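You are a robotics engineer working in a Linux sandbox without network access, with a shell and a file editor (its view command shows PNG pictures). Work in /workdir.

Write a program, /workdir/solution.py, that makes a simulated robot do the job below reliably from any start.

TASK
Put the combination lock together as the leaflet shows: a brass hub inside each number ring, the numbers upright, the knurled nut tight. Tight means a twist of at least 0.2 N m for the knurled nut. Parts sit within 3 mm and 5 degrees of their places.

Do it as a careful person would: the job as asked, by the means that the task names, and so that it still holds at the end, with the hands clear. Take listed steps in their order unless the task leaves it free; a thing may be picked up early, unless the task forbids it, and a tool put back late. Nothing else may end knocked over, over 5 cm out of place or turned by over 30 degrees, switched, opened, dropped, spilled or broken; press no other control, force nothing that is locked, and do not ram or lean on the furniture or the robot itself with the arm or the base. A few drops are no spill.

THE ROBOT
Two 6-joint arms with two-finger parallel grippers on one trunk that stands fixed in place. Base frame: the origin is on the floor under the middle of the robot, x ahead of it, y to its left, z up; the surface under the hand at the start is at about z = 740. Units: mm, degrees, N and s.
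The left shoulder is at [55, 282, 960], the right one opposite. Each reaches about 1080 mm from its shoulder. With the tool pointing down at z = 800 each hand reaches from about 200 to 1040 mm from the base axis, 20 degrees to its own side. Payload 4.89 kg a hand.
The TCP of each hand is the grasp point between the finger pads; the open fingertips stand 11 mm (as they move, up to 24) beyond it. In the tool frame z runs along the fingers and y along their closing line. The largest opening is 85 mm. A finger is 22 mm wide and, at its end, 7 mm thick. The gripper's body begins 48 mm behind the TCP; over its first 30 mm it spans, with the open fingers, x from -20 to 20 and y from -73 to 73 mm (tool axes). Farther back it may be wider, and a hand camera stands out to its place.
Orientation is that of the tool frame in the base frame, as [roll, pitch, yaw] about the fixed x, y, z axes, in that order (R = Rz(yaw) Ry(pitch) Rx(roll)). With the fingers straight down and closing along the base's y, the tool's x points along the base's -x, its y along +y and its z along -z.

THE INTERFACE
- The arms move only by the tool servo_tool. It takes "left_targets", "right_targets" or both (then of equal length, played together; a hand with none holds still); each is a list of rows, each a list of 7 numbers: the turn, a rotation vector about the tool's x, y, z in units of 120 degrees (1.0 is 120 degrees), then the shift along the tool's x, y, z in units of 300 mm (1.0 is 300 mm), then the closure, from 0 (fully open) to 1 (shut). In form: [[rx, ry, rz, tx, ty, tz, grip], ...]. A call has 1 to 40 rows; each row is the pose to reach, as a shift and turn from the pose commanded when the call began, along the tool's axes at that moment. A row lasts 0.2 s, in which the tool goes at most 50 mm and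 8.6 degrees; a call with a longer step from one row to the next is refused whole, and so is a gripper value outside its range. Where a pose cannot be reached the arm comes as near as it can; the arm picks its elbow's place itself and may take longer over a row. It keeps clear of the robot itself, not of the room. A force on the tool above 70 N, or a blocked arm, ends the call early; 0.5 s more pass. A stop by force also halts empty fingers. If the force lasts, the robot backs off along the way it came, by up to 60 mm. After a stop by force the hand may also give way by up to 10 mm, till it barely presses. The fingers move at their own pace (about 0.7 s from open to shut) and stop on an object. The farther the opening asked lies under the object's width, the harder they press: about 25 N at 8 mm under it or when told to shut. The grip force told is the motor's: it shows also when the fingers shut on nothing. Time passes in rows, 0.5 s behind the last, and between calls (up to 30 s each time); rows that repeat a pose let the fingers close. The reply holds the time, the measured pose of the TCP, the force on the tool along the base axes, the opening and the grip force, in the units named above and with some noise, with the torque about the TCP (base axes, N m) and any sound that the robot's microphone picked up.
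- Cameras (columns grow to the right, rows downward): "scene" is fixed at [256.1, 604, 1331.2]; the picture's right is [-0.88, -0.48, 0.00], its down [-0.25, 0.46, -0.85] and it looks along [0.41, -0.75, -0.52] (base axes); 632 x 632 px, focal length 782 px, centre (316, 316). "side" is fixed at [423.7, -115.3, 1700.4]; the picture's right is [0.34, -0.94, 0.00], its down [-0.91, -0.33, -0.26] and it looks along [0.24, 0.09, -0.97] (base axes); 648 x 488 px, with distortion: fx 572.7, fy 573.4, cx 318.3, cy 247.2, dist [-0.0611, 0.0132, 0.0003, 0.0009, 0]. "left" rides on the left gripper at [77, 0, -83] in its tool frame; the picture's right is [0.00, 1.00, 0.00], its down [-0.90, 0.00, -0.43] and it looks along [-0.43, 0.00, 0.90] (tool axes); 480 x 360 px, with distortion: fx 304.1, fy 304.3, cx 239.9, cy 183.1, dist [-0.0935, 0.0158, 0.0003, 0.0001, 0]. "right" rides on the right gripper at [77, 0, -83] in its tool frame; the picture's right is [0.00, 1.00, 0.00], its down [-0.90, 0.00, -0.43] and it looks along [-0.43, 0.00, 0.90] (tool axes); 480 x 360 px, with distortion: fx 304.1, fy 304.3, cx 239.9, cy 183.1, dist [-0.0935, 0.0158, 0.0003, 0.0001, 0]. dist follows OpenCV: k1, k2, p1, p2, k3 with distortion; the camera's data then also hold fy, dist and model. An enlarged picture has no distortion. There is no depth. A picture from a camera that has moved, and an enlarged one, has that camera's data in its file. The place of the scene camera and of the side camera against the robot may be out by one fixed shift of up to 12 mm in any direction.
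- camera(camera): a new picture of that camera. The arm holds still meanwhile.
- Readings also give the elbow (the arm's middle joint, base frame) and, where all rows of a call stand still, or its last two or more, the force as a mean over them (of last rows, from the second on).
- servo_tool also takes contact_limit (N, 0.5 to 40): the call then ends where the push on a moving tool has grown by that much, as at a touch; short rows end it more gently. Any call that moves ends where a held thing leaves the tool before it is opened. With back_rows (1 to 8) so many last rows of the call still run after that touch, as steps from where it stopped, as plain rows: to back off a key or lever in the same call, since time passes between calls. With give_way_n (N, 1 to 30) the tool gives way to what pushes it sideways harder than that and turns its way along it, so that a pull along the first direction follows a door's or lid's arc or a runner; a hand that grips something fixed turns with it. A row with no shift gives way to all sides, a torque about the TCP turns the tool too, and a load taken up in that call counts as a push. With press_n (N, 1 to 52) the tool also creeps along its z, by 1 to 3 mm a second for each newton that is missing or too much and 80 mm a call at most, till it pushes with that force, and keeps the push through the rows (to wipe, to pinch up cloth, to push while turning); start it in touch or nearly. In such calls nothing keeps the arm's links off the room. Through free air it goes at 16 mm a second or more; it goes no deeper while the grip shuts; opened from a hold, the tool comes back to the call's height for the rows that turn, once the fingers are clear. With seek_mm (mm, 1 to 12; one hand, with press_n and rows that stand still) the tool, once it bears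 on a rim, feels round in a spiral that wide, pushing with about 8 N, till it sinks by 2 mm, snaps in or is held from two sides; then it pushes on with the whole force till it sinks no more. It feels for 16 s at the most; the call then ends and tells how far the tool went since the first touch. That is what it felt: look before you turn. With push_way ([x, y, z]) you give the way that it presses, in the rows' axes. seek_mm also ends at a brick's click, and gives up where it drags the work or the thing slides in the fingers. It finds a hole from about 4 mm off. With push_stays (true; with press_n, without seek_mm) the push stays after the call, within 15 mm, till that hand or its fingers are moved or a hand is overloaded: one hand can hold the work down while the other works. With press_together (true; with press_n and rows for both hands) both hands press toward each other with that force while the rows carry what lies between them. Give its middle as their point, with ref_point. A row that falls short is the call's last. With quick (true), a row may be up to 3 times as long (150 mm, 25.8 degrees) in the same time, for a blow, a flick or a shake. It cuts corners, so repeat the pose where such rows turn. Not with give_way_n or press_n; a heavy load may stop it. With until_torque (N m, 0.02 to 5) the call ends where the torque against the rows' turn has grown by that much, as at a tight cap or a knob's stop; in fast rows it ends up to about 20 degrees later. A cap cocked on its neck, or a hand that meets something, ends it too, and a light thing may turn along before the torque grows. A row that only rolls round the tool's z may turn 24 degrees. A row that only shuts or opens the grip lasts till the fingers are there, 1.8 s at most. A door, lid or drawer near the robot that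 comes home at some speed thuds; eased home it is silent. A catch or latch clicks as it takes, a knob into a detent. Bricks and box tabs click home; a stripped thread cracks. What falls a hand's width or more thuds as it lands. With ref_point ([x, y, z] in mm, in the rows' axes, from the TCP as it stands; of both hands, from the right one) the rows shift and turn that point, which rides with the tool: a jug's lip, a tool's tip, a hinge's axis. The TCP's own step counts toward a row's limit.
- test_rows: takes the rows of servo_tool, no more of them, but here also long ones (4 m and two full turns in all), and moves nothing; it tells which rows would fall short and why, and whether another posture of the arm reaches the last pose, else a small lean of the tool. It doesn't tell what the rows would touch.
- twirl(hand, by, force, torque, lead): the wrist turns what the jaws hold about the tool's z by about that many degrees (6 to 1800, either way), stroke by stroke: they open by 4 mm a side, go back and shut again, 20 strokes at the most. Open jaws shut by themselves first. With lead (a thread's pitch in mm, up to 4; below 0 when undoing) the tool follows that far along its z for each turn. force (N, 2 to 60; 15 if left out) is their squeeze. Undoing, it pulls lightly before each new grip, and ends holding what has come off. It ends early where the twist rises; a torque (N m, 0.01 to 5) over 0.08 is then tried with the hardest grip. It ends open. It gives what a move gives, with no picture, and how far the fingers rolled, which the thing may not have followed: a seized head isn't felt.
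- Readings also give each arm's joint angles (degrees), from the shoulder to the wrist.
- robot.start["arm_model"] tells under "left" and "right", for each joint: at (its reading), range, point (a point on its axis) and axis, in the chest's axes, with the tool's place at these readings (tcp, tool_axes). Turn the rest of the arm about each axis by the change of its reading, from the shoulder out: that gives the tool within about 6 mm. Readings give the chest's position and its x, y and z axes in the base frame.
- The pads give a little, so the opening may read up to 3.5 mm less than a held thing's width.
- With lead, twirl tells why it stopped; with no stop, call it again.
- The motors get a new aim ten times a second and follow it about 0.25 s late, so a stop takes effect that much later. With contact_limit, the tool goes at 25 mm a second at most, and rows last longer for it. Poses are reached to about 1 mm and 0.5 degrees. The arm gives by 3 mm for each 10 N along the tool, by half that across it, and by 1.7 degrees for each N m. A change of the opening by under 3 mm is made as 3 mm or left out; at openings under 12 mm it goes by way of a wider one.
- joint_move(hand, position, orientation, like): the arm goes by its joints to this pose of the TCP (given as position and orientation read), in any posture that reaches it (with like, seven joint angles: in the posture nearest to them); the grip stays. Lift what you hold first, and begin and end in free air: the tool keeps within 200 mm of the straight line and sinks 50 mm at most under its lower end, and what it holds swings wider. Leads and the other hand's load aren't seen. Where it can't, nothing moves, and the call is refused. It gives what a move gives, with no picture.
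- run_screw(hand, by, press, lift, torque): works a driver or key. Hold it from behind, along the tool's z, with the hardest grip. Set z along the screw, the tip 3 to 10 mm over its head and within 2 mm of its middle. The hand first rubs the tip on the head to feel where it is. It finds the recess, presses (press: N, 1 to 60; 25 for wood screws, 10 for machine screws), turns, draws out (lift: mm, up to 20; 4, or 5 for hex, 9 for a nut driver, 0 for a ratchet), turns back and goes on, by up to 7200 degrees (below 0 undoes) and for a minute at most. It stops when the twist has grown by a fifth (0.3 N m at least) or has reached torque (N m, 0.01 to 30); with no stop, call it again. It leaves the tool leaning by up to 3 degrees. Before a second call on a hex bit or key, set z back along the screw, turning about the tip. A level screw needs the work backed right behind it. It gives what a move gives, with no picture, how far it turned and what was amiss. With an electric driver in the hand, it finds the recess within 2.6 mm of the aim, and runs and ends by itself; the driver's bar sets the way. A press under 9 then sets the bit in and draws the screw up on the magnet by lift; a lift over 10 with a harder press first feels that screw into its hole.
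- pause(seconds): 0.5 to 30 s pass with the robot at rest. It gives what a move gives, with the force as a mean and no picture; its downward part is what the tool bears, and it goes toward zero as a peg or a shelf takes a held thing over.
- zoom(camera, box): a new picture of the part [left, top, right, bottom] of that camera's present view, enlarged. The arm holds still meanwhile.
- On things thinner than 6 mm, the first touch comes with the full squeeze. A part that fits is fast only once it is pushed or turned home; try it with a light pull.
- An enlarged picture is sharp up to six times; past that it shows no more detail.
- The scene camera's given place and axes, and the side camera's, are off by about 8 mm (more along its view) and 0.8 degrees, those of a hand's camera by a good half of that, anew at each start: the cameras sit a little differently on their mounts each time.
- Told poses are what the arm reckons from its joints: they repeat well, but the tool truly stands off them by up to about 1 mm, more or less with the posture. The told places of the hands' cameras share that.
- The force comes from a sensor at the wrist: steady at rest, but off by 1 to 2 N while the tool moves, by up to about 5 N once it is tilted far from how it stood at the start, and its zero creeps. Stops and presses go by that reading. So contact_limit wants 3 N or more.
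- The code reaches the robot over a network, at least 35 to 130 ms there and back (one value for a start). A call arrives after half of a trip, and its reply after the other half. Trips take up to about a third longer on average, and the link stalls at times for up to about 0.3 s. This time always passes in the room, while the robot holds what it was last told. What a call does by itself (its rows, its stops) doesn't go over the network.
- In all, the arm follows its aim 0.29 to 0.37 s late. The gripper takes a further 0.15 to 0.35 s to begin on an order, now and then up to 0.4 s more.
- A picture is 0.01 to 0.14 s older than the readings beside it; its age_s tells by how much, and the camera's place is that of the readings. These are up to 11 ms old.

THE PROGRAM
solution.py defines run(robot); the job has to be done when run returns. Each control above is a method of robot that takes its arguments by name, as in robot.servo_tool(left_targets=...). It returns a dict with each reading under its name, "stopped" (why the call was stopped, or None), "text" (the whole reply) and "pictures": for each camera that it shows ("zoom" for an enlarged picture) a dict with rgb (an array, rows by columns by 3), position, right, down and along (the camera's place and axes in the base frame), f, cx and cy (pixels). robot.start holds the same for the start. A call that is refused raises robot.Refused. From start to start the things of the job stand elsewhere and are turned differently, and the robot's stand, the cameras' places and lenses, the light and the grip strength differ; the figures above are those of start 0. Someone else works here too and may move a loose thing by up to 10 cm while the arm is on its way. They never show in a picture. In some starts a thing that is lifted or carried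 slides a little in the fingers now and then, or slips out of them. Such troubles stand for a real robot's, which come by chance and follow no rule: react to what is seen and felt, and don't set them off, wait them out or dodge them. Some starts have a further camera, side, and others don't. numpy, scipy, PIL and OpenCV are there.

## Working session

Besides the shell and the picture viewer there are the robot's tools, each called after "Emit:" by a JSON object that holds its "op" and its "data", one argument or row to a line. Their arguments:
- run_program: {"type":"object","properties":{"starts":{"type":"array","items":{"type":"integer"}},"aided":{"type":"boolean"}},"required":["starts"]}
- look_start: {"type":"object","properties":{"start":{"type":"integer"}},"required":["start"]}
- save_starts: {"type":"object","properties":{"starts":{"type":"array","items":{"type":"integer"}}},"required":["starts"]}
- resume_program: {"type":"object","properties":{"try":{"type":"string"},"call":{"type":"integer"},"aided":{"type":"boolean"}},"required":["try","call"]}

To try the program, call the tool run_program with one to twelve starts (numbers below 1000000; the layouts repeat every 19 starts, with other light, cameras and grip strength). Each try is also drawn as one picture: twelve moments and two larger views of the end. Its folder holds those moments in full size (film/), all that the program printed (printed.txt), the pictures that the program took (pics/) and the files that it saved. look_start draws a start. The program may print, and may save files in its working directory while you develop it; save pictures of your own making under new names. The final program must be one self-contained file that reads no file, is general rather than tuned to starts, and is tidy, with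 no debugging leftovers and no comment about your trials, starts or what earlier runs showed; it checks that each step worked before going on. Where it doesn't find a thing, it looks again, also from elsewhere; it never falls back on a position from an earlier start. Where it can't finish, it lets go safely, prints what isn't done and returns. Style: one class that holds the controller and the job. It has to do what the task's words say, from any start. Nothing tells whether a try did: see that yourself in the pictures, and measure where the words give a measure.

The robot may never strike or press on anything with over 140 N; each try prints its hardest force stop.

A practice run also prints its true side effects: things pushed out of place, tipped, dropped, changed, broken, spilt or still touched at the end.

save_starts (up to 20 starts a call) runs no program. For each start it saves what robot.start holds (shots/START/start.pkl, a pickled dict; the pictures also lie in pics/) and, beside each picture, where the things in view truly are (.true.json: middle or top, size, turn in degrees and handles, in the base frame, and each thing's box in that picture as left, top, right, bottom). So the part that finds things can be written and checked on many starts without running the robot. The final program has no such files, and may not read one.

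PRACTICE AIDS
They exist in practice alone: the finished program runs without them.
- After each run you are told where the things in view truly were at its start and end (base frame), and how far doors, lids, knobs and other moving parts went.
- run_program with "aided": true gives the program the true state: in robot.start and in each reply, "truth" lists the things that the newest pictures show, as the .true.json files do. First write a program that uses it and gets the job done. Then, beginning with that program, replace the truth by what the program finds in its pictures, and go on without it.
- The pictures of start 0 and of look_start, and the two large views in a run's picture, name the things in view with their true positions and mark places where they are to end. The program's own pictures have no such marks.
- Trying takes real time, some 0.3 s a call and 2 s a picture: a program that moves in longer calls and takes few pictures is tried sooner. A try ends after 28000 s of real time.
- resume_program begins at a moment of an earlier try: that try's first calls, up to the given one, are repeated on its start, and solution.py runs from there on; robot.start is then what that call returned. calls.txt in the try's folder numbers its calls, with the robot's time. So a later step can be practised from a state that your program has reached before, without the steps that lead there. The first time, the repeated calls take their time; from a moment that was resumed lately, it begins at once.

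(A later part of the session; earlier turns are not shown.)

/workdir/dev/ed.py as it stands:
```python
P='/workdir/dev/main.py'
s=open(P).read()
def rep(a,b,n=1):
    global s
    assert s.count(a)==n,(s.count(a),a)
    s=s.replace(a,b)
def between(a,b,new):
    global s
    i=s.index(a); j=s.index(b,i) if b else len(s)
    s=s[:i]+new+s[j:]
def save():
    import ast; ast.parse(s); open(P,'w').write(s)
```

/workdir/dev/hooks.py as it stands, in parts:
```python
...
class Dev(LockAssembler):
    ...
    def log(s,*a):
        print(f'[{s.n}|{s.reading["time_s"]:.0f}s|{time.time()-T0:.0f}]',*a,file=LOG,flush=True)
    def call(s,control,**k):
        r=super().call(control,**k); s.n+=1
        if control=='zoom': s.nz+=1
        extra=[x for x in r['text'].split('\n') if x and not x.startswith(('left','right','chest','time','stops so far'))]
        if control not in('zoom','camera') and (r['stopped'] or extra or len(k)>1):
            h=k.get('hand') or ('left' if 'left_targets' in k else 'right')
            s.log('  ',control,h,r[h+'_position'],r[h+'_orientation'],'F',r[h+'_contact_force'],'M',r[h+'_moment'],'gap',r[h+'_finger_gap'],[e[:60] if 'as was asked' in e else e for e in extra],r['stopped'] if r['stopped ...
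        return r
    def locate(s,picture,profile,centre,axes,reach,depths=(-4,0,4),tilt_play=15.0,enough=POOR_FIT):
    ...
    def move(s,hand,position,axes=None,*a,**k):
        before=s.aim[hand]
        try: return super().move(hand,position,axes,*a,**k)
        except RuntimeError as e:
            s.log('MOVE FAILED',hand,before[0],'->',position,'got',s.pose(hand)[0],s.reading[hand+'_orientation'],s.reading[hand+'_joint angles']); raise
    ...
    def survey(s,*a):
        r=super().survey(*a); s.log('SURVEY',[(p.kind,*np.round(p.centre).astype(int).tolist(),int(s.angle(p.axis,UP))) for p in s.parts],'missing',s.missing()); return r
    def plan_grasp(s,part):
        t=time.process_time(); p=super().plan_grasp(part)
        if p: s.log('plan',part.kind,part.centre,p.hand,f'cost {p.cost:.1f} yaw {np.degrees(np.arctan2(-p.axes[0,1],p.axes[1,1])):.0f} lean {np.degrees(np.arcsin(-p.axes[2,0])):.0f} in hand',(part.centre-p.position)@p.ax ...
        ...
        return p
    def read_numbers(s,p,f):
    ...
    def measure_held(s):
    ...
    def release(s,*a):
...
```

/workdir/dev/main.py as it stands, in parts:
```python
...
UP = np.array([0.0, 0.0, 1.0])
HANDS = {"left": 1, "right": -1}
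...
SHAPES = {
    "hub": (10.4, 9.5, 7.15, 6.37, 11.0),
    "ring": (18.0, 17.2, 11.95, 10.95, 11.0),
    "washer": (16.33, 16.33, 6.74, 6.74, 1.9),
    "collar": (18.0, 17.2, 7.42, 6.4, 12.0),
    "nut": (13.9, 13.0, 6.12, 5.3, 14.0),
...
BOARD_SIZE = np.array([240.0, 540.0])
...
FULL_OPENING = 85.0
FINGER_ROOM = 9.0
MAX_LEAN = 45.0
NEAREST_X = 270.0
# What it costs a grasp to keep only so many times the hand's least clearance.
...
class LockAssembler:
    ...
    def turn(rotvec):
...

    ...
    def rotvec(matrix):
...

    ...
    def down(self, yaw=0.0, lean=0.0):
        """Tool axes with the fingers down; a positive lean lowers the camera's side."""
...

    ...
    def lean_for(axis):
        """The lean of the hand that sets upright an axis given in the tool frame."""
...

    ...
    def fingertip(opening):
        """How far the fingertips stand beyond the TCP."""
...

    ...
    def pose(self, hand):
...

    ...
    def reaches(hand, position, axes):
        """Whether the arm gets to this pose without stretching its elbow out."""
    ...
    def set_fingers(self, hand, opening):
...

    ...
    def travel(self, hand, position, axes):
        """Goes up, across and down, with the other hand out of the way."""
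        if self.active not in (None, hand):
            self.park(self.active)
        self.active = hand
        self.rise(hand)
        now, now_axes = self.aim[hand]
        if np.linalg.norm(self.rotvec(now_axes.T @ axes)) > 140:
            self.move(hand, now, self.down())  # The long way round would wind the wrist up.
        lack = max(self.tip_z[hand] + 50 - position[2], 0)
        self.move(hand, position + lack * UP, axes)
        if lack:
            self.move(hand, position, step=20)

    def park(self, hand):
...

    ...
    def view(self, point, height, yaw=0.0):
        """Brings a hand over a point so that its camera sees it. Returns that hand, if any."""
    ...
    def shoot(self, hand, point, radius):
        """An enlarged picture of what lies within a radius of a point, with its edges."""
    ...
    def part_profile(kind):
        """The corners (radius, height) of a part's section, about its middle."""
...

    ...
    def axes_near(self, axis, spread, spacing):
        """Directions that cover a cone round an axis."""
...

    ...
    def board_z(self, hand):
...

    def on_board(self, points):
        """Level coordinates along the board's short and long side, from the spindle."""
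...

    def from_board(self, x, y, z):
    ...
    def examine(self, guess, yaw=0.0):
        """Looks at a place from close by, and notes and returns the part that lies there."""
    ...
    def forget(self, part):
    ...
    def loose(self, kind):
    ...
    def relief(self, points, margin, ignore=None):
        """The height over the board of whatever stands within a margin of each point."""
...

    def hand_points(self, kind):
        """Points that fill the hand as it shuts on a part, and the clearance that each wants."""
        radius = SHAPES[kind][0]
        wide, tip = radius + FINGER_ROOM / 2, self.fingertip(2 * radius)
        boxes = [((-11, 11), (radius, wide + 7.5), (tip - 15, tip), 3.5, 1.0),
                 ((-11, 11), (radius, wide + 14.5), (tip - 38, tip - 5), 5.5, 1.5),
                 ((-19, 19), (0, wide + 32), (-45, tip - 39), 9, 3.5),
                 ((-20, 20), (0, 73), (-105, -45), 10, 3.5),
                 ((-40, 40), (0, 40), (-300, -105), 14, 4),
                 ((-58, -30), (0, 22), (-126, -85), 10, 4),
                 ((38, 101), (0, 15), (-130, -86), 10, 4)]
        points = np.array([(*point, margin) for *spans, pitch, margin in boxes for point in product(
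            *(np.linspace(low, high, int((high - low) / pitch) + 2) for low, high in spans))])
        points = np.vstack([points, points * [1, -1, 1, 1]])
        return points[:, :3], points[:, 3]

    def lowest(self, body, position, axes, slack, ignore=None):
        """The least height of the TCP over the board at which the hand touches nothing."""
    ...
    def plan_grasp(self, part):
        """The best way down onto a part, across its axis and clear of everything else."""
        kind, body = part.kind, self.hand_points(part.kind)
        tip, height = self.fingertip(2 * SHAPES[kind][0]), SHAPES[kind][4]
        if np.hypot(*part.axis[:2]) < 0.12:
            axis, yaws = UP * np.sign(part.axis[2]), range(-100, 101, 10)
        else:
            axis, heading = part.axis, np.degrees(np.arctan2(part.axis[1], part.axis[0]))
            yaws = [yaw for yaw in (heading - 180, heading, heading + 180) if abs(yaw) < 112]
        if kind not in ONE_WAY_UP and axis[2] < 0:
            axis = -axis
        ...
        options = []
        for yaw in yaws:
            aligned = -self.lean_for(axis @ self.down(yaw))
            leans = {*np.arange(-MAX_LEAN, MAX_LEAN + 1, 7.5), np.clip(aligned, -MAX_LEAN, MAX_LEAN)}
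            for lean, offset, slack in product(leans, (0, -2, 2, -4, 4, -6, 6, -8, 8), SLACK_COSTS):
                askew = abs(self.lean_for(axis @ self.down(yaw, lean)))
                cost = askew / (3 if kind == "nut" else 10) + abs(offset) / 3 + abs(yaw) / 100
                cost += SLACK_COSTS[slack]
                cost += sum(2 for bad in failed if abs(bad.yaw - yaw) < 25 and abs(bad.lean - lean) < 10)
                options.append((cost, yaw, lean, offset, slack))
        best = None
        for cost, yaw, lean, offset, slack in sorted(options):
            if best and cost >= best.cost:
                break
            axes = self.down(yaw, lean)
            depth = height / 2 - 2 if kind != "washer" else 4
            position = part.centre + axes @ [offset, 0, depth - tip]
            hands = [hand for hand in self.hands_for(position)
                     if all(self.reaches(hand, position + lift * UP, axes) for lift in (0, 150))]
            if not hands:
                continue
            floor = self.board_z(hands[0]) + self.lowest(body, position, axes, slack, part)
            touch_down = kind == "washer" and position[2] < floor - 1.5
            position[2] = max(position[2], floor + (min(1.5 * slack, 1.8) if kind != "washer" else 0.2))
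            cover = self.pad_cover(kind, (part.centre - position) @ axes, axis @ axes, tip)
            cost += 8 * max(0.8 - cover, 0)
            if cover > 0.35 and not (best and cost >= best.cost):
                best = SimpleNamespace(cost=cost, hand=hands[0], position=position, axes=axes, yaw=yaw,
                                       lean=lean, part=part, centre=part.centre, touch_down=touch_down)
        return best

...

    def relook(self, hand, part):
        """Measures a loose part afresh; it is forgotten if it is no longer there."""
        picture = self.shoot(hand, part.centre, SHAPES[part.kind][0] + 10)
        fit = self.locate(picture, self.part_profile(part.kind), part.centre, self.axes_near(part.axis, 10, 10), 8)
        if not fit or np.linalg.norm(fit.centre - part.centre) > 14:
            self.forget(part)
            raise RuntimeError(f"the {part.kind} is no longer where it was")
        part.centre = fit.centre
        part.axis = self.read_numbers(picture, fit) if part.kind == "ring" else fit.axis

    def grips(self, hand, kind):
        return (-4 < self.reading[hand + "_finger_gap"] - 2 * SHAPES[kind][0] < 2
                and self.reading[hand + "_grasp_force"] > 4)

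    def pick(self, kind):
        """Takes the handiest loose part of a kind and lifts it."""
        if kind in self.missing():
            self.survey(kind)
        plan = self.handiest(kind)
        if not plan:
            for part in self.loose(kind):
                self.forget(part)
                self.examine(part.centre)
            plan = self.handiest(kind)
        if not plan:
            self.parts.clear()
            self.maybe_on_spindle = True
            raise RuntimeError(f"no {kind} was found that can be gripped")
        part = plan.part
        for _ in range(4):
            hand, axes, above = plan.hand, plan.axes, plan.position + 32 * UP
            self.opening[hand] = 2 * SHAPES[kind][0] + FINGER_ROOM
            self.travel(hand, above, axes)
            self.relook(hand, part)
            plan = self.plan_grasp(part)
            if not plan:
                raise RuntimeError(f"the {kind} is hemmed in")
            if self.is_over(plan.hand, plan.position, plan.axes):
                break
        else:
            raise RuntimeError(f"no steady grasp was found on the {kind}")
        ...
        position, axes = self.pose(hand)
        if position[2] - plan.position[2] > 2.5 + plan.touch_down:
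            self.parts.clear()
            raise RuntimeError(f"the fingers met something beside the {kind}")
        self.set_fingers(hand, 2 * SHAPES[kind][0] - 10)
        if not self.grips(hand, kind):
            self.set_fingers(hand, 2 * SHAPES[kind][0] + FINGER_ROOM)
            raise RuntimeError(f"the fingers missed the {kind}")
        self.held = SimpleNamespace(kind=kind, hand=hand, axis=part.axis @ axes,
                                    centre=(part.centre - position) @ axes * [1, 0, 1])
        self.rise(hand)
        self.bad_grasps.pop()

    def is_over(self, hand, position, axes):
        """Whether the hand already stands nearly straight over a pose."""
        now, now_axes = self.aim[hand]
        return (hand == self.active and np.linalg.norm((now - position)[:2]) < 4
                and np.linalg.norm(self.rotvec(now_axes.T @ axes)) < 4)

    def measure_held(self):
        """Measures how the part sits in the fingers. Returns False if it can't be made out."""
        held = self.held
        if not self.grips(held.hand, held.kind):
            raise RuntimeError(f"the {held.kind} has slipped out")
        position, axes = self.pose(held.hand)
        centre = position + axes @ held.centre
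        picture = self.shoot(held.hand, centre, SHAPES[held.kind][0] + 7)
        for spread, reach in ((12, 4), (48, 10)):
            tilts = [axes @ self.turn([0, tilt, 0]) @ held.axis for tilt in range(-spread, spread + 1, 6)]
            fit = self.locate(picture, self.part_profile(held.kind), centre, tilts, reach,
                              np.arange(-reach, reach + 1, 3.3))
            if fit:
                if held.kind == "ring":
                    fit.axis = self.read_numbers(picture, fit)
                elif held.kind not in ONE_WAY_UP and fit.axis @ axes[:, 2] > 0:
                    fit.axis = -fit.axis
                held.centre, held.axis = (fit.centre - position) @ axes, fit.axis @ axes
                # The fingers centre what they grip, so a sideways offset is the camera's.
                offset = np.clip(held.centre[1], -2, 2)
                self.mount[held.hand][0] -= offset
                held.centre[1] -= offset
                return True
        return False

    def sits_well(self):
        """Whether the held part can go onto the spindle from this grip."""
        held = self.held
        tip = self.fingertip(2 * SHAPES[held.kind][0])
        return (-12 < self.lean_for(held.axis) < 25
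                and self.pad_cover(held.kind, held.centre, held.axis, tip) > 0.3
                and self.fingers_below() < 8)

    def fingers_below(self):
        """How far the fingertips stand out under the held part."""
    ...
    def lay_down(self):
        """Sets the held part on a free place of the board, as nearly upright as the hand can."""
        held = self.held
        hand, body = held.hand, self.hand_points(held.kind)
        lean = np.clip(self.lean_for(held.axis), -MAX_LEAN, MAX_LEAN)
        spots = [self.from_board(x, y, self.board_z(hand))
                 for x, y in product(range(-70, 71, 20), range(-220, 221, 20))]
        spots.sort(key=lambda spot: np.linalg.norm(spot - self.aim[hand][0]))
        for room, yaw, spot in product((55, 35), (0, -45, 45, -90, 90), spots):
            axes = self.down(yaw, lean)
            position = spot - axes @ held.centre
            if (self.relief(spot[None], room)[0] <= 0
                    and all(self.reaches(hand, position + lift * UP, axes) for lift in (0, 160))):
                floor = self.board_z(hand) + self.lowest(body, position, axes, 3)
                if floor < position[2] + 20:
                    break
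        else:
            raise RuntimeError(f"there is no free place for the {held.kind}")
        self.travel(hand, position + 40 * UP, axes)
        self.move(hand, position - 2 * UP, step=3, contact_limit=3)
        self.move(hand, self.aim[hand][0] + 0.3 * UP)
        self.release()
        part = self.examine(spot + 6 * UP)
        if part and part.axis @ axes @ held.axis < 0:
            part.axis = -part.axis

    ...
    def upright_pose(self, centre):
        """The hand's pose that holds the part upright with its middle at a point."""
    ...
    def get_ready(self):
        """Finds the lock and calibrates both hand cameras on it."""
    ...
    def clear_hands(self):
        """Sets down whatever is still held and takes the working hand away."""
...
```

```bash
cd /workdir; cat > /tmp/exp3.py <<'EOF'
def run(robot):
    global LOG
    LOG=open('log.txt','w'); OUT=open('trials.txt','w')
    s=Dev(robot); s.get_ready(); s.survey('washer'); s.pick('washer'); h=s.held.hand; s.measure_held(); s.lay_down()
    part=s.loose('washer')[0]; spot=part.centre.copy(); spot[2]=s.board_z(h)+1; s.forget(part)
    s.hands_for=lambda p:[h]; s.travel(h,spot+55*UP,s.down())
    rng=np.random.default_rng(int(robot.start['left_position'][0]*10))
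    def rows(n,op,roll=0,dx=0): return {h+'_targets':[[0,0,roll*(-1)**i*(i<n-2)*(i>3)/120,dx*(-1)**i*(i<n-2)*(i>3)/300,0,0,1-op/85] for i in range(n)]}
    W=32.66
    recipes=['hold10','hold14','wiggle','shuffle','liftdrop','pulses','light','turn']
    t0=time.time(); k=0
    def state(): return (s.reading[h+'_finger_gap'],s.reading[h+'_grasp_force'],round(float(s.pose(h)[0][2]-z0),1))
    for rep in range(8):
        for r in recipes:
            if time.time()-t0>1100: break
            try:
                yaw=rng.uniform(-45,45); axes=s.down(yaw)
                def where():
                    p=part.centre.copy(); p[2]=s.board_z(h)+s.fingertip(W); return p
                s.opening[h]=W+9
                s.move(h,where()+32*UP,axes); s.relook(h,part)
                s.opening[h]=W+4.5
                s.move(h,where()+6*UP,axes,step=10)
                s.move(h,where()-4*UP,step=2,contact_limit=3)
                touch=s.pose(h)[0]; z0=touch[2]; seen=[]
                press=14 if r=='hold14' else 10
                s.call('servo_tool',**rows(4,W+4.5),press_n=press)
                if r in('hold10','hold14'): s.call('servo_tool',**rows(20,W-10),press_n=press)
                if r=='light': s.call('servo_tool',**rows(20,W-4),press_n=press)
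                if r=='wiggle': s.call('servo_tool',**rows(20,W-4,roll=3),press_n=press)
                if r=='shuffle': s.call('servo_tool',**rows(20,W-4,dx=1.5),press_n=press)
                if r=='turn':
                    s.call('servo_tool',**rows(4,W-4),press_n=press)
                    s.call('servo_tool',**{h+'_targets':[[0,0,a/120,0,0,0,1-(W-4)/85] for a in (4,8,12,16,12,8,4,0,-4,-8,-12,-16,-12,-8,-4,0,0)]},press_n=press)
                if r=='pulses':
                    for _ in range(3):
                        s.call('servo_tool',**rows(3,W+3),press_n=press); s.call('servo_tool',**rows(4,W-4),press_n=press); seen.append(state())
                if r=='liftdrop':
                    s.call('servo_tool',**rows(5,W-4),press_n=press); seen.append(state()); s.opening[h]=W-4; s.aim[h]=s.pose(h)
                    try: s.move(h,touch+1.8*UP,axes,step=0.2); s.call('pause',seconds=2)
                    except RuntimeError: pass
                seen.append(state())
                s.aim[h]=s.pose(h); s.opening[h]=W+4.5
                s.move(h,touch+3*UP,axes,step=1.5)
                s.move(h,touch-3*UP,axes,step=2,contact_limit=3); z0=s.pose(h)[0][2]
                k+=1; fin='back' if (k+rep)%2 else 'two'
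                if fin=='back': s.move(h,s.pose(h)[0]+0.5*UP); s.set_fingers(h,W-10)
                else: s.set_fingers(h,31.3); s.set_fingers(h,28.2)
                last=state()
                s.aim[h]=s.pose(h); base=s.pose(h)[0]; why=''
                try:
                    s.move(h,base+3*UP,step=1); s.move(h,base+60*UP,step=25); s.move(h,spot+55*UP,s.down(0))
                except RuntimeError as e: why=str(e)[:50]
                g2=s.reading[h+'_finger_gap'],s.reading[h+'_grasp_force']
                p,R=s.pose(h); c=p+R@[0,0,21.5]
                fit=not why and s.locate(s.shoot(h,c,24),s.part_profile('washer'),c,[UP],5)
                ok=bool(fit) and fit.centre[2]>spot[2]+15
                print(r,'|',fin,'|',int(ok),'|',seen,'|',last,'| after',g2,why,ok and (fit.centre-p)@R,file=OUT,flush=True)
                if ok:
                    s.move(h,p+spot-fit.centre+0.5*UP,step=6,contact_limit=3); part.centre=spot.copy()
                s.set_fingers(h,W+9); s.move(h,np.append(s.aim[h][0][:2],spot[2]+55))
            except RuntimeError as e:
                print(r,'EXC',e,file=OUT,flush=True); s.set_fingers(h,45); p=s.examine(part.centre)
                if not p: s.survey('washer'); p=s.loose('washer')[0]
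                part=p; s.forget(p); s.travel(h,part.centre+55*UP,s.down())
    s.park(h)
EOF
cat dev/main.py dev/hooks.py /tmp/exp3.py > solution.py
```

```text
(no output)
```

Emit:
{"op": "run_program", "data": {
  "starts": [4,5,7,8]
}}

```text
start 4: the program ran to its end; ended at 1258 s after 763 calls; force stops 0; side effects: none; picture: runs/017_start4/film.png
truly, at the start (base frame, mm): brass hub middle [722.0, 196.0, 754.0], turned 143.0 degrees; number ring middle [799.0, 7.0, 754.0], turned 2.0 degrees; brass hub middle [730.0, -34.0, 754.0], turned 96.0 degrees; number ring middle [843.0, 109.0, 745.0], turned -73.0 degrees; brass hub middle [854.0, 316.0, 745.0], turned 13.0 degrees; number ring middle [804.0, 173.0, 754.0], turned 20.0 degrees; brass hub middle [756.0, 64.0, 754.0], turned 84.0 degrees; number ring middle [679.0, 355.0, 754.0], turned 144.0 degrees; thrust washer middle [620.0, 205.0, 759.0], turned -90.0 degrees; end collar middle [616.0, -118.0, 755.0], turned 78.0 degrees; knurled nut middle [515.0, 285.0, 747.0], turned 123.0 degrees; lock barrel middle [715.0, 130.0, 808.0], turned -90.0 degrees; lock board middle [700.0, 130.0, 757.0], turned -90.0 degrees
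truly, at the end (base frame, mm): brass hub middle [722.0, 196.0, 754.0], turned 143.0 degrees; number ring middle [799.0, 7.0, 754.0], turned 2.0 degrees; brass hub middle [730.0, -34.0, 754.0], turned 96.0 degrees; number ring middle [843.0, 109.0, 745.0], turned -73.0 degrees; brass hub middle [854.0, 316.0, 745.0], turned 13.0 degrees; number ring middle [804.0, 173.0, 754.0], turned 21.0 degrees; brass hub middle [756.0, 64.0, 754.0], turned 84.0 degrees; number ring middle [679.0, 355.0, 754.0], turned 144.0 degrees; thrust washer middle [640.0, 277.0, 750.0], turned -145.0 degrees; end collar middle [616.0, -118.0, 755.0], turned 78.0 degrees; knurled nut middle [515.0, 285.0, 747.0], turned 123.0 degrees; new gear middle [640.0, -600.0, 767.0], turned -90.0 degrees

start 5: the program ran to its end; ended at 1227 s after 747 calls; force stops 0; side effects: none; picture: runs/017_start5/film.png
truly, at the start (base frame, mm): brass hub middle [647.0, 37.0, 754.0], turned 29.0 degrees; number ring middle [705.0, -77.0, 754.0], turned -177.0 degrees; brass hub middle [782.0, -145.0, 745.0], turned -97.0 degrees; number ring middle [746.0, 38.0, 754.0], turned 171.0 degrees; brass hub middle [695.0, 85.0, 754.0], turned 106.0 degrees; number ring middle [625.0, -123.0, 754.0], turned -161.0 degrees; brass hub middle [714.0, -148.0, 754.0], turned -80.0 degrees; number ring middle [695.0, 174.0, 754.0], turned 83.0 degrees; thrust washer middle [570.0, 55.0, 759.0], turned -90.0 degrees; end collar middle [487.0, -84.0, 746.0], turned 103.0 degrees; knurled nut middle [490.0, 135.0, 747.0], turned -101.0 degrees; lock barrel middle [665.0, -20.0, 808.0], turned -90.0 degrees; yellow t-shirt middle [723.0, -471.0, 772.0], its own corners (two of the hem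, then the upper outer ends) [[644.0, -475.0, 741.0], [716.0, -467.0, 741.0], [772.0, -569.0, 741.0], [668.0, -394.0, 741.0]], the middle of its top edge [807.0, -493.0, 745.0], 20% lying open; lock board middle [650.0, -20.0, 757.0], turned -90.0 degrees
truly, at the end (base frame, mm): brass hub middle [647.0, 37.0, 754.0], turned 29.0 degrees; number ring middle [705.0, -77.0, 754.0], turned -177.0 degrees; brass hub middle [782.0, -145.0, 745.0], turned -97.0 degrees; number ring middle [746.0, 38.0, 754.0], turned 171.0 degrees; brass hub middle [695.0, 85.0, 754.0], turned 106.0 degrees; number ring middle [625.0, -123.0, 754.0], turned -161.0 degrees; brass hub middle [714.0, -148.0, 754.0], turned -80.0 degrees; number ring middle [695.0, 174.0, 754.0], turned 83.0 degrees; thrust washer middle [580.0, 129.0, 750.0], turned -43.0 degrees; end collar middle [487.0, -84.0, 746.0], turned 103.0 degrees; knurled nut middle [490.0, 135.0, 747.0], turned -101.0 degrees; yellow t-shirt middle [723.0, -471.0, 772.0], its own corners (two of the hem, then the upper outer ends) [[644.0, -475.0, 741.0], [716.0, -467.0, 741.0], [772.0, -569.0, 741.0], [668.0, -394.0, 741.0]], the middle of its top edge [807.0, -493.0, 745.0], 20% lying open; new gear middle [590.0, -750.0, 767.0], turned -90.0 degrees

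start 7: the program ran to its end; ended at 1223 s after 700 calls; force stops 0; side effects: none; picture: runs/017_start7/film.png
truly, at the start (base frame, mm): brass hub middle [900.0, -6.0, 745.0], turned 9.0 degrees; number ring middle [737.0, 129.0, 754.0], turned 87.0 degrees; brass hub middle [879.0, -81.0, 750.0], turned 38.0 degrees; number ring middle [822.0, 137.0, 754.0], turned -100.0 degrees; brass hub middle [823.0, 71.0, 754.0], turned 18.0 degrees; number ring middle [790.0, -33.0, 754.0], turned -57.0 degrees; brass hub middle [867.0, -152.0, 754.0], turned 30.0 degrees; number ring middle [711.0, 226.0, 754.0], turned 133.0 degrees; thrust washer middle [670.0, 105.0, 759.0], turned -90.0 degrees; end collar middle [565.0, -152.0, 746.0], turned 102.0 degrees; knurled nut middle [527.0, -52.0, 747.0], turned -46.0 degrees; lock barrel middle [765.0, 30.0, 808.0], turned -90.0 degrees; lock board middle [750.0, 30.0, 757.0], turned -90.0 degrees
truly, at the end (base frame, mm): brass hub middle [900.0, -6.0, 745.0], turned 9.0 degrees; number ring middle [737.0, 129.0, 754.0], turned 87.0 degrees; brass hub middle [879.0, -81.0, 750.0], turned 37.0 degrees; number ring middle [822.0, 137.0, 754.0], turned -100.0 degrees; brass hub middle [823.0, 71.0, 754.0], turned 18.0 degrees; number ring middle [790.0, -33.0, 754.0], turned -57.0 degrees; brass hub middle [867.0, -152.0, 754.0], turned 30.0 degrees; number ring middle [711.0, 226.0, 754.0], turned 133.0 degrees; thrust washer middle [800.0, 209.0, 750.0], turned -67.0 degrees; end collar middle [565.0, -152.0, 746.0], turned 102.0 degrees; knurled nut middle [527.0, -52.0, 747.0], turned -46.0 degrees

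start 8: the program ran to its end; ended at 1203 s after 742 calls; force stops 0; side effects: none; picture: runs/017_start8/film.png
truly, at the start (base frame, mm): brass hub middle [723.0, 97.0, 754.0], turned 118.0 degrees; number ring middle [778.0, 199.0, 751.0], turned -22.0 degrees; brass hub middle [803.0, -136.0, 745.0], turned 157.0 degrees; number ring middle [680.0, -55.0, 754.0], turned 88.0 degrees; brass hub middle [702.0, 195.0, 754.0], turned 131.0 degrees; number ring middle [761.0, -43.0, 754.0], turned 49.0 degrees; brass hub middle [639.0, -122.0, 754.0], turned -34.0 degrees; number ring middle [613.0, 205.0, 754.0], turned -149.0 degrees; thrust washer middle [570.0, 105.0, 759.0], turned -90.0 degrees; end collar middle [458.0, 50.0, 746.0], turned -55.0 degrees; knurled nut middle [562.0, -224.0, 756.0], turned -164.0 degrees; yellow t-shirt middle [723.0, -420.0, 772.0], its own corners (two of the hem, then the upper outer ends) [[644.0, -425.0, 741.0], [716.0, -416.0, 741.0], [772.0, -519.0, 741.0], [668.0, -344.0, 741.0]], the middle of its top edge [807.0, -443.0, 745.0], 20% lying open; lock barrel middle [665.0, 30.0, 808.0], turned -90.0 degrees; lock board middle [650.0, 30.0, 757.0], turned -90.0 degrees
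truly, at the end (base frame, mm): brass hub middle [723.0, 97.0, 754.0], turned 118.0 degrees; number ring middle [778.0, 199.0, 752.0], turned -22.0 degrees; brass hub middle [803.0, -136.0, 745.0], turned 157.0 degrees; number ring middle [680.0, -55.0, 754.0], turned 88.0 degrees; brass hub middle [702.0, 195.0, 754.0], turned 131.0 degrees; number ring middle [761.0, -43.0, 754.0], turned 49.0 degrees; brass hub middle [639.0, -122.0, 754.0], turned -34.0 degrees; number ring middle [613.0, 205.0, 754.0], turned -149.0 degrees; thrust washer middle [660.0, 130.0, 750.0], turned -71.0 degrees; end collar middle [458.0, 50.0, 746.0], turned -55.0 degrees; knurled nut middle [562.0, -224.0, 756.0], turned -164.0 degrees; new gear middle [590.0, -700.0, 767.0], turned -90.0 degrees; yellow t-shirt middle [723.0, -420.0, 772.0], its own corners (two of the hem, then the upper outer ends) [[644.0, -425.0, 741.0], [716.0, -416.0, 741.0], [772.0, -519.0, 741.0], [668.0, -344.0, 741.0]], the middle of its top edge [807.0, -443.0, 745.0], 20% lying open
```

```bash
cd /workdir/runs; cat 017_start*/trials.txt | grep -v EXC | awk -F'|' '{n[$1]++; k[$1]+=$3; n[$2]++; k[$2]+=$3} END{for(r in n) print r,k[r],"/",n[r]}' | sort; grep -h EXC 017_start*/trials.txt | cut -c1-100; grep -h -E "^(shuffle|turn|wiggle|liftdrop)" 017_start[47]/trials.txt | sort | cut -c1-150 
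```

```text
 back  10 / 71
 two  20 / 77
hold10  4 / 22
hold14  3 / 18
liftdrop  3 / 19
light  3 / 16
pulses  3 / 18
shuffle  3 / 18
turn  5 / 17
wiggle  6 / 20
light EXC stopped in row 2 (left hand): the held thing left the tool; the commanded pose is now the 
shuffle EXC the washer is no longer where it was
hold14 EXC the washer is no longer where it was
liftdrop EXC the washer is no longer where it was
turn EXC the washer is no longer where it was
light EXC the washer is no longer where it was
hold14 EXC stopped in row 2 (left hand): the held thing left the tool; the commanded pose is now the
shuffle EXC the washer is no longer where it was
hold14 EXC stopped in row 7 (left hand): the held thing left the tool; the commanded pose is now the
light EXC stopped in row 2 (left hand): the held thing left the tool; the commanded pose is now the 
pulses EXC stopped in row 2 (left hand): the held thing left the tool; the commanded pose is now the
liftdrop | back | 0 | [(28.6, 0.0, 2.7), (28.6, 0.1, 2.7)] | (22.4, 0.0, 3.2) | after (22.4, 0.1)  False
liftdrop | back | 0 | [(30.3, 16.4, 0.8), (30.3, 0.8, 1.2)] | (22.8, 1.3, 2.4) | after (22.4, 0.1)  False
liftdrop | back | 0 | [(31.6, 17.0, 0.5), (31.6, 17.4, 0.5)] | (22.8, 0.4, 3.4) | after (22.4, 0.1)  False
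liftdrop | back | 0 | [(31.9, 18.5, 0.4), (31.9, 18.2, 0.4)] | (23.6, 1.1, 2.9) | after (22.9, 0.1)  False
liftdrop | back | 0 | [(32.6, 17.7, 0.5), (32.6, 16.8, 0.5)] | (22.8, 0.1, 3.2) | after (22.8, 0.2)  False
liftdrop | back | 1 | [(30.4, 4.0, 0.9), (30.4, 4.3, 0.9)] | (30.4, 19.2, 0.6) | after (30.1, 18.8)  [ 1.45  0.45 21.11]
liftdrop | two | 0 | [(27.9, 0.0, 3.0), (28.5, 0.3, 2.6)] | (30.4, 2.8, 0.7) | after (28.8, 0.1) stopped in row 4 (left hand): the held thing left  Fa
liftdrop | two | 0 | [(32.5, 18.2, 0.5), (30.1, 1.0, 2.3)] | (28.5, 0.2, 1.8) | after (28.5, 0.1)  False
liftdrop | two | 0 | [(32.6, 17.5, 0.5), (32.6, 17.4, 0.5)] | (28.6, 0.1, 3.1) | after (28.6, 0.0)  False
liftdrop | two | 1 | [(30.4, 2.2, 0.4), (30.4, 1.7, 0.4)] | (30.4, 18.9, 0.6) | after (30.4, 19.0)  [ 0.29  0.32 21.21]
shuffle EXC the washer is no longer where it was
shuffle EXC the washer is no longer where it was
shuffle | back | 0 | [(28.8, 0.1, 2.6)] | (22.9, 0.0, 3.0) | after (22.9, 0.0)  False
shuffle | back | 0 | [(32.6, 17.9, 0.4)] | (23.5, 0.1, 2.5) | after (23.1, 0.0)  False
shuffle | back | 0 | [(32.9, 18.0, 0.7)] | (23.2, 1.3, 2.9) | after (22.3, 0.0)  False
shuffle | two | 0 | [(30.3, 17.1, 0.7)] | (30.3, 17.4, 0.8) | after (27.9, 0.1) stopped in row 4 (left hand): the held thing left  False
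shuffle | two | 0 | [(30.4, 3.6, 0.6)] | (25.1, 0.0, 3.3) | after (28.8, 0.0)  False
shuffle | two | 0 | [(32.3, 17.3, 0.8)] | (28.9, 0.0, 2.7) | after (28.9, 0.1)  False
shuffle | two | 0 | [(32.6, 17.1, 0.5)] | (28.6, 0.0, 3.0) | after (28.6, 0.0)  False
shuffle | two | 1 | [(30.4, 5.0, 0.6)] | (30.4, 5.5, 0.7) | after (30.4, 5.7)  [ 0.5   0.24 20.59]
turn | back | 0 | [(28.6, 0.0, 2.6)] | (22.8, 0.8, 3.1) | after (22.4, 0.0)  False
turn | back | 0 | [(28.8, 0.7, 2.3)] | (22.9, 0.6, 3.2) | after (22.3, 0.0)  False
turn | back | 1 | [(30.4, 3.8, 0.8)] | (30.4, 19.0, 0.7) | after (30.4, 19.4)  [ 0.45  0.08 20.84]
turn | two | 0 | [(28.6, 0.1, 2.5)] | (27.9, 0.0, 2.7) | after (27.9, 0.1)  False
turn | two | 0 | [(28.9, 0.0, 2.7)] | (28.9, 0.1, 2.6) | after (28.9, 0.1)  False
turn | two | 0 | [(30.3, 15.0, 0.8)] | (29.9, 17.2, 1.3) | after (28.6, 0.0) stopped in row 4 (left hand): the held thing left  False
turn | two | 0 | [(30.3, 16.3, 0.7)] | (29.9, 18.1, 1.5) | after (28.6, 0.1) stopped in row 4 (left hand): the held thing left  False
turn | two | 0 | [(30.4, 2.8, 0.7)] | (30.1, 5.3, 1.2) | after (27.3, 0.1) stopped in row 5 (left hand): the held thing left  False
turn | two | 1 | [(30.7, 2.4, 1.7)] | (30.4, 4.3, 0.8) | after (30.4, 3.7)  [ 1.    0.33 21.35]
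wiggle | back | 0 | [(27.9, 0.0, 2.9)] | (23.6, 1.0, 3.2) | after (23.2, 0.0)  False
wiggle | back | 0 | [(29.2, 0.3, 3.0)] | (23.1, 0.5, 2.8) | after (23.1, 0.2)  False
wiggle | back | 0 | [(30.4, 2.2, 0.5)] | (30.1, 19.7, 0.9) | after (22.3, 0.3) stopped in row 2 (left hand): the held thing left  False
wiggle | back | 0 | [(30.4, 4.0, 0.5)] | (22.9, 0.0, 3.2) | after (23.2, 0.1)  False
wiggle | back | 0 | [(32.3, 16.2, 0.9)] | (22.4, 0.8, 3.1) | after (22.4, 0.2)  False
wiggle | back | 0 | [(32.6, 17.4, 0.5)] | (22.8, 0.0, 3.3) | after (22.8, 0.1)  False
wiggle | two | 0 | [(29.9, 16.6, 1.1)] | (29.9, 17.2, 0.5) | after (28.9, 0.1) stopped in row 4 (left hand): the held thing left  False
wiggle | two | 0 | [(30.4, 4.8, 0.4)] | (27.9, 0.0, 3.1) | after (27.9, 0.0)  False
wiggle | two | 1 | [(30.3, 16.5, 0.6)] | (30.3, 17.6, 0.7) | after (29.9, 16.9)  [-0.12 -0.31 21.61]
wiggle | two | 1 | [(30.4, 4.0, 0.3)] | (30.4, 19.6, 0.8) | after (30.4, 19.1)  [-0.98  0.2  21.24]
```

```bash
cd /workdir/dev; cp main.py main_v3.py; cat > /tmp/e1.py <<'EOF'
import sys; sys.path.insert(0,'/workdir/dev')
from ed import *
rep('''        now, now_axes = self.aim[hand]
        if np.linalg.norm(self.rotvec(now_axes.T @ axes)) > 140:
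            self.move(hand, now, self.down())  # The long way round would wind the wrist up.
''','''        now, now_axes = self.aim[hand]
        joints = self.reading[hand + "_joint angles"]
        yaw = HANDS[hand] * (joints[-1] - joints[0])
        if abs(yaw - np.degrees(np.arctan2(-axes[0, 1], axes[1, 1]))) > 140:
            # The short way round might wind the wrist up to its stop.
            self.move(hand, now, now_axes @ self.turn(np.clip(yaw, -170, 170) * UP))
''')
rep('''    def hand_points(self, kind):
        """Points that fill the hand as it shuts on a part, and the clearance that each wants."""
        radius = SHAPES[kind][0]
''','''    def hand_points(self, radius):
        """Points that fill the hand as it shuts on a part, and the clearance that each wants."""
''')
rep("kind, body = part.kind, self.hand_points(part.kind)","kind, body = part.kind, self.hand_points(SHAPES[part.kind][0])")
rep("self.hand_points(held.kind)","self.hand_points(SHAPES[held.kind][0])")
rep('''                cost += sum(2 for bad in failed if abs(bad.yaw - yaw) < 25 and abs(bad.lean - lean) < 10)
''','''                cost += sum(2 for bad in failed if (bad.yaw - yaw + 25) % 180 < 50 and abs(bad.lean - lean) < 10)
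''')
rep('''            touch_down = kind == "washer" and position[2] < floor - 1.5
''','''            shallow = max(floor - position[2], 0) if kind == "washer" else 0
''')
rep('''            cost += 8 * max(0.8 - cover, 0)
''','''            cost += 8 * max(0.8 - cover, 0) + 2 * shallow
''')
rep("centre=part.centre, touch_down=touch_down)","centre=part.centre, touch_down=shallow > 1.5)")
between('    def relook(self','    def grips(self','''    def relook(self, hand, part):
        """Measures a loose part afresh. Returns False if it isn't seen in its place."""
        picture = self.shoot(hand, part.centre, SHAPES[part.kind][0] + 10)
        fit = self.locate(picture, self.part_profile(part.kind), part.centre, self.axes_near(part.axis, 10, 10), 8)
        if not fit or np.linalg.norm(fit.centre - part.centre) > 14:
            return False
        part.centre = fit.centre
        part.axis = self.read_numbers(picture, fit) if part.kind == "ring" else fit.axis
        return True

    def hover(self, plan):
        """Brings the open hand over a grasp unless it is nearly there. Returns True if it had to move."""
        now, now_axes = self.aim[plan.hand]
        self.opening[plan.hand] = 2 * SHAPES[plan.part.kind][0] + FINGER_ROOM
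        above = plan.position + 32 * UP
        if (plan.hand == self.active and np.linalg.norm(now - above) < 4
                and np.linalg.norm(self.rotvec(now_axes.T @ plan.axes)) < 4):
            return False
        self.travel(plan.hand, above, plan.axes)
        return True

    def approach(self, plan):
        """Goes over a part and looks again, also from the sides. Returns the grasp that suits it now."""
        part = plan.part
        self.hover(plan)
        for _ in range(3):
            in_sight = self.relook(plan.hand, part)
            sides = filter(None, (self.view(part.centre, 150, yaw) for yaw in (90, -90)))
            if not (in_sight or any(self.relook(hand, part) for hand in sides)):
                self.forget(part)
                raise RuntimeError(f"the {part.kind} is no longer where it was")
            plan = self.plan_grasp(part)
            if not plan:
                raise RuntimeError(f"the {part.kind} is hemmed in")
            if not (self.hover(plan) and in_sight):
                break
        return plan

    def slide_to_edge(self, hand, part):
        """Pushes a flat washer till it leans on an edge of the board, so the fingers get down beside it."""
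        radius, place = SHAPES[part.kind][0], self.on_board(part.centre)
        body, tip = self.hand_points(FORK_OPENING / 2), self.fingertip(FORK_OPENING)
        level = self.from_board(*place, self.board_z(hand) + tip)
        ways = [(abs(way) @ BOARD_SIZE / 2 - way @ place, np.append(self.board_axes @ way, 0))
                for way in np.vstack([np.eye(2), -np.eye(2)])]
        for to_edge, way in sorted(ways, key=lambda entry: entry[0]):
            axes = self.down((np.degrees(np.arctan2(way[1], way[0])) + 90) % 180 - 90)
            path = level + np.linspace(-radius - 14, to_edge - 15, 30)[:, None] * way
            if (to_edge > 0 and self.relief(path + (radius + 14) * way, radius + 2, part).max() <= 0
                    and all(self.lowest(body, position, axes, 1.2, part) < tip + 0.1 for position in path)
                    and all(self.reaches(hand, path[end] + lift * UP, axes) for end in (0, -1) for lift in (0, 150))):
                break
        else:
            return False
        self.forget(part)
        self.opening[hand] = FORK_OPENING
        self.travel(hand, path[0] + 10 * UP, axes)
        self.move(hand, path[0] - 4 * UP, step=2, contact_limit=3)
        gliding = (self.aim[hand][0][2] - level[2] + 0.6) * UP
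        self.move(hand, path[0] + gliding)
        self.move(hand, path[-1] + gliding, step=7, contact_limit=6)
        self.move(hand, self.aim[hand][0] - 4 * way)
        self.examine(level + (to_edge + 8) * way - tip * UP)
        return True

''')
between('''        part = plan.part
        for _ in range(4):''','''        self.held = SimpleNamespace(kind=kind, hand=hand, axis=part.axis''','''        plan = self.approach(plan)
        hand, part, width = plan.hand, plan.part, 2 * SHAPES[kind][0]
        if plan.touch_down and self.slide_to_edge(hand, part):
            raise RuntimeError(f"the {kind} lay too flat to be gripped and was slid to the board's edge")
        self.move(hand, plan.position + 16 * UP, plan.axes, step=10)
        self.forget(part)
        self.bad_grasps.append(plan)  # Until the part is up.
        if plan.touch_down:
            self.opening[hand] -= FINGER_ROOM / 2
            self.move(hand, plan.position - 4 * UP, step=2, contact_limit=3)
        else:
            self.move(hand, plan.position, step=4, contact_limit=5)
        position, axes = self.pose(hand)
        if position[2] - plan.position[2] > 2.5 + plan.touch_down:
            self.parts.clear()
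            raise RuntimeError(f"the fingers met something beside the {kind}")
        for squeeze in (1.4, 6) if plan.touch_down else (10,):
            self.set_fingers(hand, width - squeeze)
        if not self.grips(hand, kind):
            self.set_fingers(hand, width + FINGER_ROOM)
            raise RuntimeError(f"the fingers missed the {kind}")
''')
between('    def is_over(self','    def measure_held(self','')
rep('FINGER_ROOM = 9.0\n','FINGER_ROOM = 9.0\nFORK_OPENING = 16.0\n')
rep('return (-12 < self.lean_for(held.axis) < 25','return (-15 < self.lean_for(held.axis) < 25')
save()
EOF
python /tmp/e1.py; cat > /tmp/exp4.py <<'EOF'
def run(robot):
    global LOG
    LOG=open('log.txt','w'); OUT=open('trials.txt','w')
    s=Dev(robot); s.get_ready(); s.survey('washer')
    rng=np.random.default_rng(int(robot.start['left_position'][0]*10)); t0=time.time()
    while time.time()-t0<1100:
        why=[]; t=s.reading['time_s']
        for _ in range(16):
            try:
                if s.held and not s.grips(s.held.hand,'washer'): s.release()
                if not s.held: s.pick('washer')
                s.travel(s.held.hand,*s.upright_pose(np.append(s.tip[:2]+[30,0],s.tip_z[s.held.hand]+19)))
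                seen=s.measure_held(); break
            except RuntimeError as e: why.append(str(e)[4:28]); s.log('EXC',e)
        else: print('GAVE UP',why,file=OUT,flush=True); continue
        print(why,f'{s.reading["time_s"]-t:.0f}s',seen,s.sits_well(),s.held.centre,round(s.lean_for(s.held.axis)),round(s.fingers_below(),1),s.reading[s.held.hand+'_finger_gap'],file=OUT,flush=True)
        try:
            h=s.held.hand
            for _ in range(500):
                x,y=rng.uniform(-108,108),rng.uniform(-200,200); spot=s.from_board(x,y,s.board_z(h))
                p,R=s.upright_pose(spot+8*UP)
                if s.relief(spot[None],20)[0]<=0 and s.reaches(h,p,R) and s.reaches(h,p+150*UP,R) and s.board_z(h)+s.lowest(s.hand_points(16.3),p,R,2)<p[2]+3: break
            s.travel(h,p+20*UP,R); s.move(h,p,step=4,contact_limit=4); s.release(); s.examine(spot+2*UP)
            print(f'laid at {x:.0f} {y:.0f}',end=' ',file=OUT,flush=True)
        except RuntimeError as e: print('LAY EXC',e,file=OUT,flush=True)
    s.clear_hands()
EOF
cd ..; cat dev/main.py dev/hooks.py /tmp/exp4.py > solution.py; python -c "import ast;ast.parse(open('solution.py').read())"
```

```text
(no output)
```

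Emit:
{"op": "run_program", "data": {
  "starts": [1,4,7,13]
}}

```text
start 1: the program ran to its end; ended at 1329 s after 553 calls; force stops 0; side effects: none; picture: runs/018_start1/film.png
truly, at the start (base frame, mm): brass hub middle [684.0, 125.0, 754.0], turned -60.0 degrees; number ring middle [568.0, -93.0, 754.0], turned 1.0 degrees; brass hub middle [659.0, -85.0, 754.0], turned 55.0 degrees; number ring middle [749.0, 133.0, 745.0], turned -61.0 degrees; brass hub middle [747.0, 71.0, 745.0], turned -61.0 degrees; number ring middle [646.0, 67.0, 754.0], turned 10.0 degrees; brass hub middle [680.0, 1.0, 754.0], turned -136.0 degrees; number ring middle [737.0, -26.0, 750.0], turned -141.0 degrees; thrust washer middle [520.0, 55.0, 759.0], turned -90.0 degrees; end collar middle [526.0, 206.0, 755.0], turned 147.0 degrees; knurled nut middle [544.0, -164.0, 756.0], turned -45.0 degrees; lock barrel middle [615.0, -20.0, 808.0], turned -90.0 degrees; lock board middle [600.0, -20.0, 757.0], turned -90.0 degrees; yellow t-shirt middle [673.0, -471.0, 772.0], its own corners (two of the hem, then the upper outer ends) [[594.0, -475.0, 741.0], [666.0, -467.0, 741.0], [722.0, -569.0, 741.0], [618.0, -394.0, 741.0]], the middle of its top edge [757.0, -493.0, 745.0], 20% lying open; lock leaflet middle [884.0, -20.0, 873.0], turned -90.0 degrees
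truly, at the end (base frame, mm): brass hub middle [684.0, 125.0, 754.0], turned -60.0 degrees; number ring middle [568.0, -93.0, 754.0], turned 1.0 degrees; brass hub middle [658.0, -85.0, 754.0], turned 52.0 degrees; number ring middle [749.0, 133.0, 745.0], turned -61.0 degrees; brass hub middle [747.0, 71.0, 745.0], turned -61.0 degrees; number ring middle [647.0, 68.0, 754.0], turned 11.0 degrees; brass hub middle [680.0, 1.0, 754.0], turned -136.0 degrees; number ring middle [737.0, -26.0, 750.0], turned -141.0 degrees; thrust washer middle [600.0, 119.0, 750.0], turned 56.0 degrees; end collar middle [526.0, 206.0, 755.0], turned 147.0 degrees; knurled nut middle [544.0, -164.0, 756.0], turned -45.0 degrees; yellow t-shirt middle [673.0, -471.0, 772.0], its own corners (two of the hem, then the upper outer ends) [[594.0, -475.0, 741.0], [666.0, -467.0, 741.0], [722.0, -569.0, 741.0], [618.0, -394.0, 741.0]], the middle of its top edge [757.0, -493.0, 745.0], 20% lying open; new gear middle [540.0, -750.0, 767.0], turned -90.0 degrees

start 4: the program ran to its end; ended at 1496 s after 1133 calls; force stops 0; side effects: none; picture: runs/018_start4/film.png
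truly, at the start (base frame, mm): brass hub middle [722.0, 196.0, 754.0], turned 143.0 degrees; number ring middle [799.0, 7.0, 754.0], turned 2.0 degrees; brass hub middle [730.0, -34.0, 754.0], turned 96.0 degrees; number ring middle [843.0, 109.0, 745.0], turned -73.0 degrees; brass hub middle [854.0, 316.0, 745.0], turned 13.0 degrees; number ring middle [804.0, 173.0, 754.0], turned 20.0 degrees; brass hub middle [756.0, 64.0, 754.0], turned 84.0 degrees; number ring middle [679.0, 355.0, 754.0], turned 144.0 degrees; thrust washer middle [620.0, 205.0, 759.0], turned -90.0 degrees; end collar middle [616.0, -118.0, 755.0], turned 78.0 degrees; knurled nut middle [515.0, 285.0, 747.0], turned 123.0 degrees; lock barrel middle [715.0, 130.0, 808.0], turned -90.0 degrees; lock board middle [700.0, 130.0, 757.0], turned -90.0 degrees
truly, at the end (base frame, mm): brass hub middle [722.0, 196.0, 754.0], turned 143.0 degrees; number ring middle [799.0, 7.0, 754.0], turned 2.0 degrees; brass hub middle [730.0, -34.0, 754.0], turned 96.0 degrees; number ring middle [843.0, 109.0, 745.0], turned -73.0 degrees; brass hub middle [854.0, 316.0, 745.0], turned 13.0 degrees; number ring middle [804.0, 173.0, 754.0], turned 20.0 degrees; brass hub middle [756.0, 64.0, 754.0], turned 84.0 degrees; number ring middle [679.0, 355.0, 754.0], turned 144.0 degrees; thrust washer middle [764.0, 192.0, 750.0], turned -88.0 degrees; end collar middle [616.0, -118.0, 755.0], turned 78.0 degrees; knurled nut middle [515.0, 285.0, 747.0], turned 123.0 degrees; new gear middle [640.0, -600.0, 767.0], turned -90.0 degrees

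start 7: the program ran to its end; ended at 1374 s after 520 calls; force stops 0; side effects: none; picture: runs/018_start7/film.png
truly, at the start (base frame, mm): brass hub middle [900.0, -6.0, 745.0], turned 9.0 degrees; number ring middle [737.0, 129.0, 754.0], turned 87.0 degrees; brass hub middle [879.0, -81.0, 750.0], turned 38.0 degrees; number ring middle [822.0, 137.0, 754.0], turned -100.0 degrees; brass hub middle [823.0, 71.0, 754.0], turned 18.0 degrees; number ring middle [790.0, -33.0, 754.0], turned -57.0 degrees; brass hub middle [867.0, -152.0, 754.0], turned 30.0 degrees; number ring middle [711.0, 226.0, 754.0], turned 133.0 degrees; thrust washer middle [670.0, 105.0, 759.0], turned -90.0 degrees; end collar middle [565.0, -152.0, 746.0], turned 102.0 degrees; knurled nut middle [527.0, -52.0, 747.0], turned -46.0 degrees; lock barrel middle [765.0, 30.0, 808.0], turned -90.0 degrees; lock board middle [750.0, 30.0, 757.0], turned -90.0 degrees
truly, at the end (base frame, mm): brass hub middle [900.0, -6.0, 745.0], turned 9.0 degrees; number ring middle [737.0, 129.0, 754.0], turned 87.0 degrees; brass hub middle [879.0, -81.0, 750.0], turned 38.0 degrees; number ring middle [822.0, 137.0, 754.0], turned -100.0 degrees; brass hub middle [823.0, 71.0, 754.0], turned 18.0 degrees; number ring middle [790.0, -33.0, 754.0], turned -57.0 degrees; brass hub middle [867.0, -152.0, 754.0], turned 30.0 degrees; number ring middle [711.0, 226.0, 754.0], turned 133.0 degrees; thrust washer middle [674.0, -9.0, 750.0], turned 112.0 degrees; end collar middle [565.0, -152.0, 746.0], turned 102.0 degrees; knurled nut middle [527.0, -52.0, 747.0], turned -46.0 degrees

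start 13: the program ran to its end; ended at 8286 s after 2365 calls; force stops 0; side effects: none; picture: runs/018_start13/film.png
truly, at the start (base frame, mm): brass hub middle [602.0, -142.0, 754.0], turned -31.0 degrees; number ring middle [707.0, 201.0, 754.0], turned -99.0 degrees; brass hub middle [728.0, -196.0, 750.0], turned 64.0 degrees; number ring middle [687.0, 52.0, 754.0], turned 39.0 degrees; brass hub middle [709.0, -16.0, 754.0], turned -10.0 degrees; number ring middle [626.0, 109.0, 754.0], turned -3.0 degrees; brass hub middle [623.0, -186.0, 754.0], turned -132.0 degrees; number ring middle [734.0, 128.0, 750.0], turned -143.0 degrees; thrust washer middle [520.0, 105.0, 759.0], turned -90.0 degrees; end collar middle [538.0, 224.0, 755.0], turned -147.0 degrees; knurled nut middle [536.0, -38.0, 756.0], turned -116.0 degrees; yellow t-shirt middle [673.0, -421.0, 772.0], its own corners (two of the hem, then the upper outer ends) [[594.0, -425.0, 741.0], [666.0, -417.0, 741.0], [722.0, -519.0, 741.0], [618.0, -344.0, 741.0]], the middle of its top edge [757.0, -443.0, 745.0], 20% lying open; scrap tray middle [680.0, -660.0, 752.0], turned -90.0 degrees; lock barrel middle [615.0, 30.0, 808.0], turned -90.0 degrees; new gear middle [540.0, -700.0, 767.0], turned -90.0 degrees; lock leaflet middle [875.0, 78.0, 873.0], turned -90.0 degrees
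truly, at the end (base frame, mm): brass hub middle [602.0, -142.0, 754.0], turned -31.0 degrees; number ring middle [707.0, 201.0, 754.0], turned -99.0 degrees; brass hub middle [728.0, -196.0, 750.0], turned 64.0 degrees; number ring middle [687.0, 52.0, 754.0], turned 39.0 degrees; brass hub middle [709.0, -16.0, 754.0], turned -10.0 degrees; number ring middle [625.0, 109.0, 754.0], turned -2.0 degrees; brass hub middle [623.0, -186.0, 754.0], turned -132.0 degrees; number ring middle [734.0, 128.0, 750.0], turned -143.0 degrees; thrust washer middle [654.0, 121.0, 765.0], turned -171.0 degrees; end collar middle [538.0, 224.0, 755.0], turned -147.0 degrees; knurled nut middle [536.0, -38.0, 756.0], turned -116.0 degrees; yellow t-shirt middle [673.0, -421.0, 772.0], its own corners (two of the hem, then the upper outer ends) [[594.0, -425.0, 741.0], [666.0, -417.0, 741.0], [722.0, -519.0, 741.0], [618.0, -344.0, 741.0]], the middle of its top edge [757.0, -443.0, 745.0], 20% lying open; new gear middle [540.0, -700.0, 767.0], turned -90.0 degrees; scrap tray middle [680.0, -660.0, 752.0], turned -90.0 degrees
```

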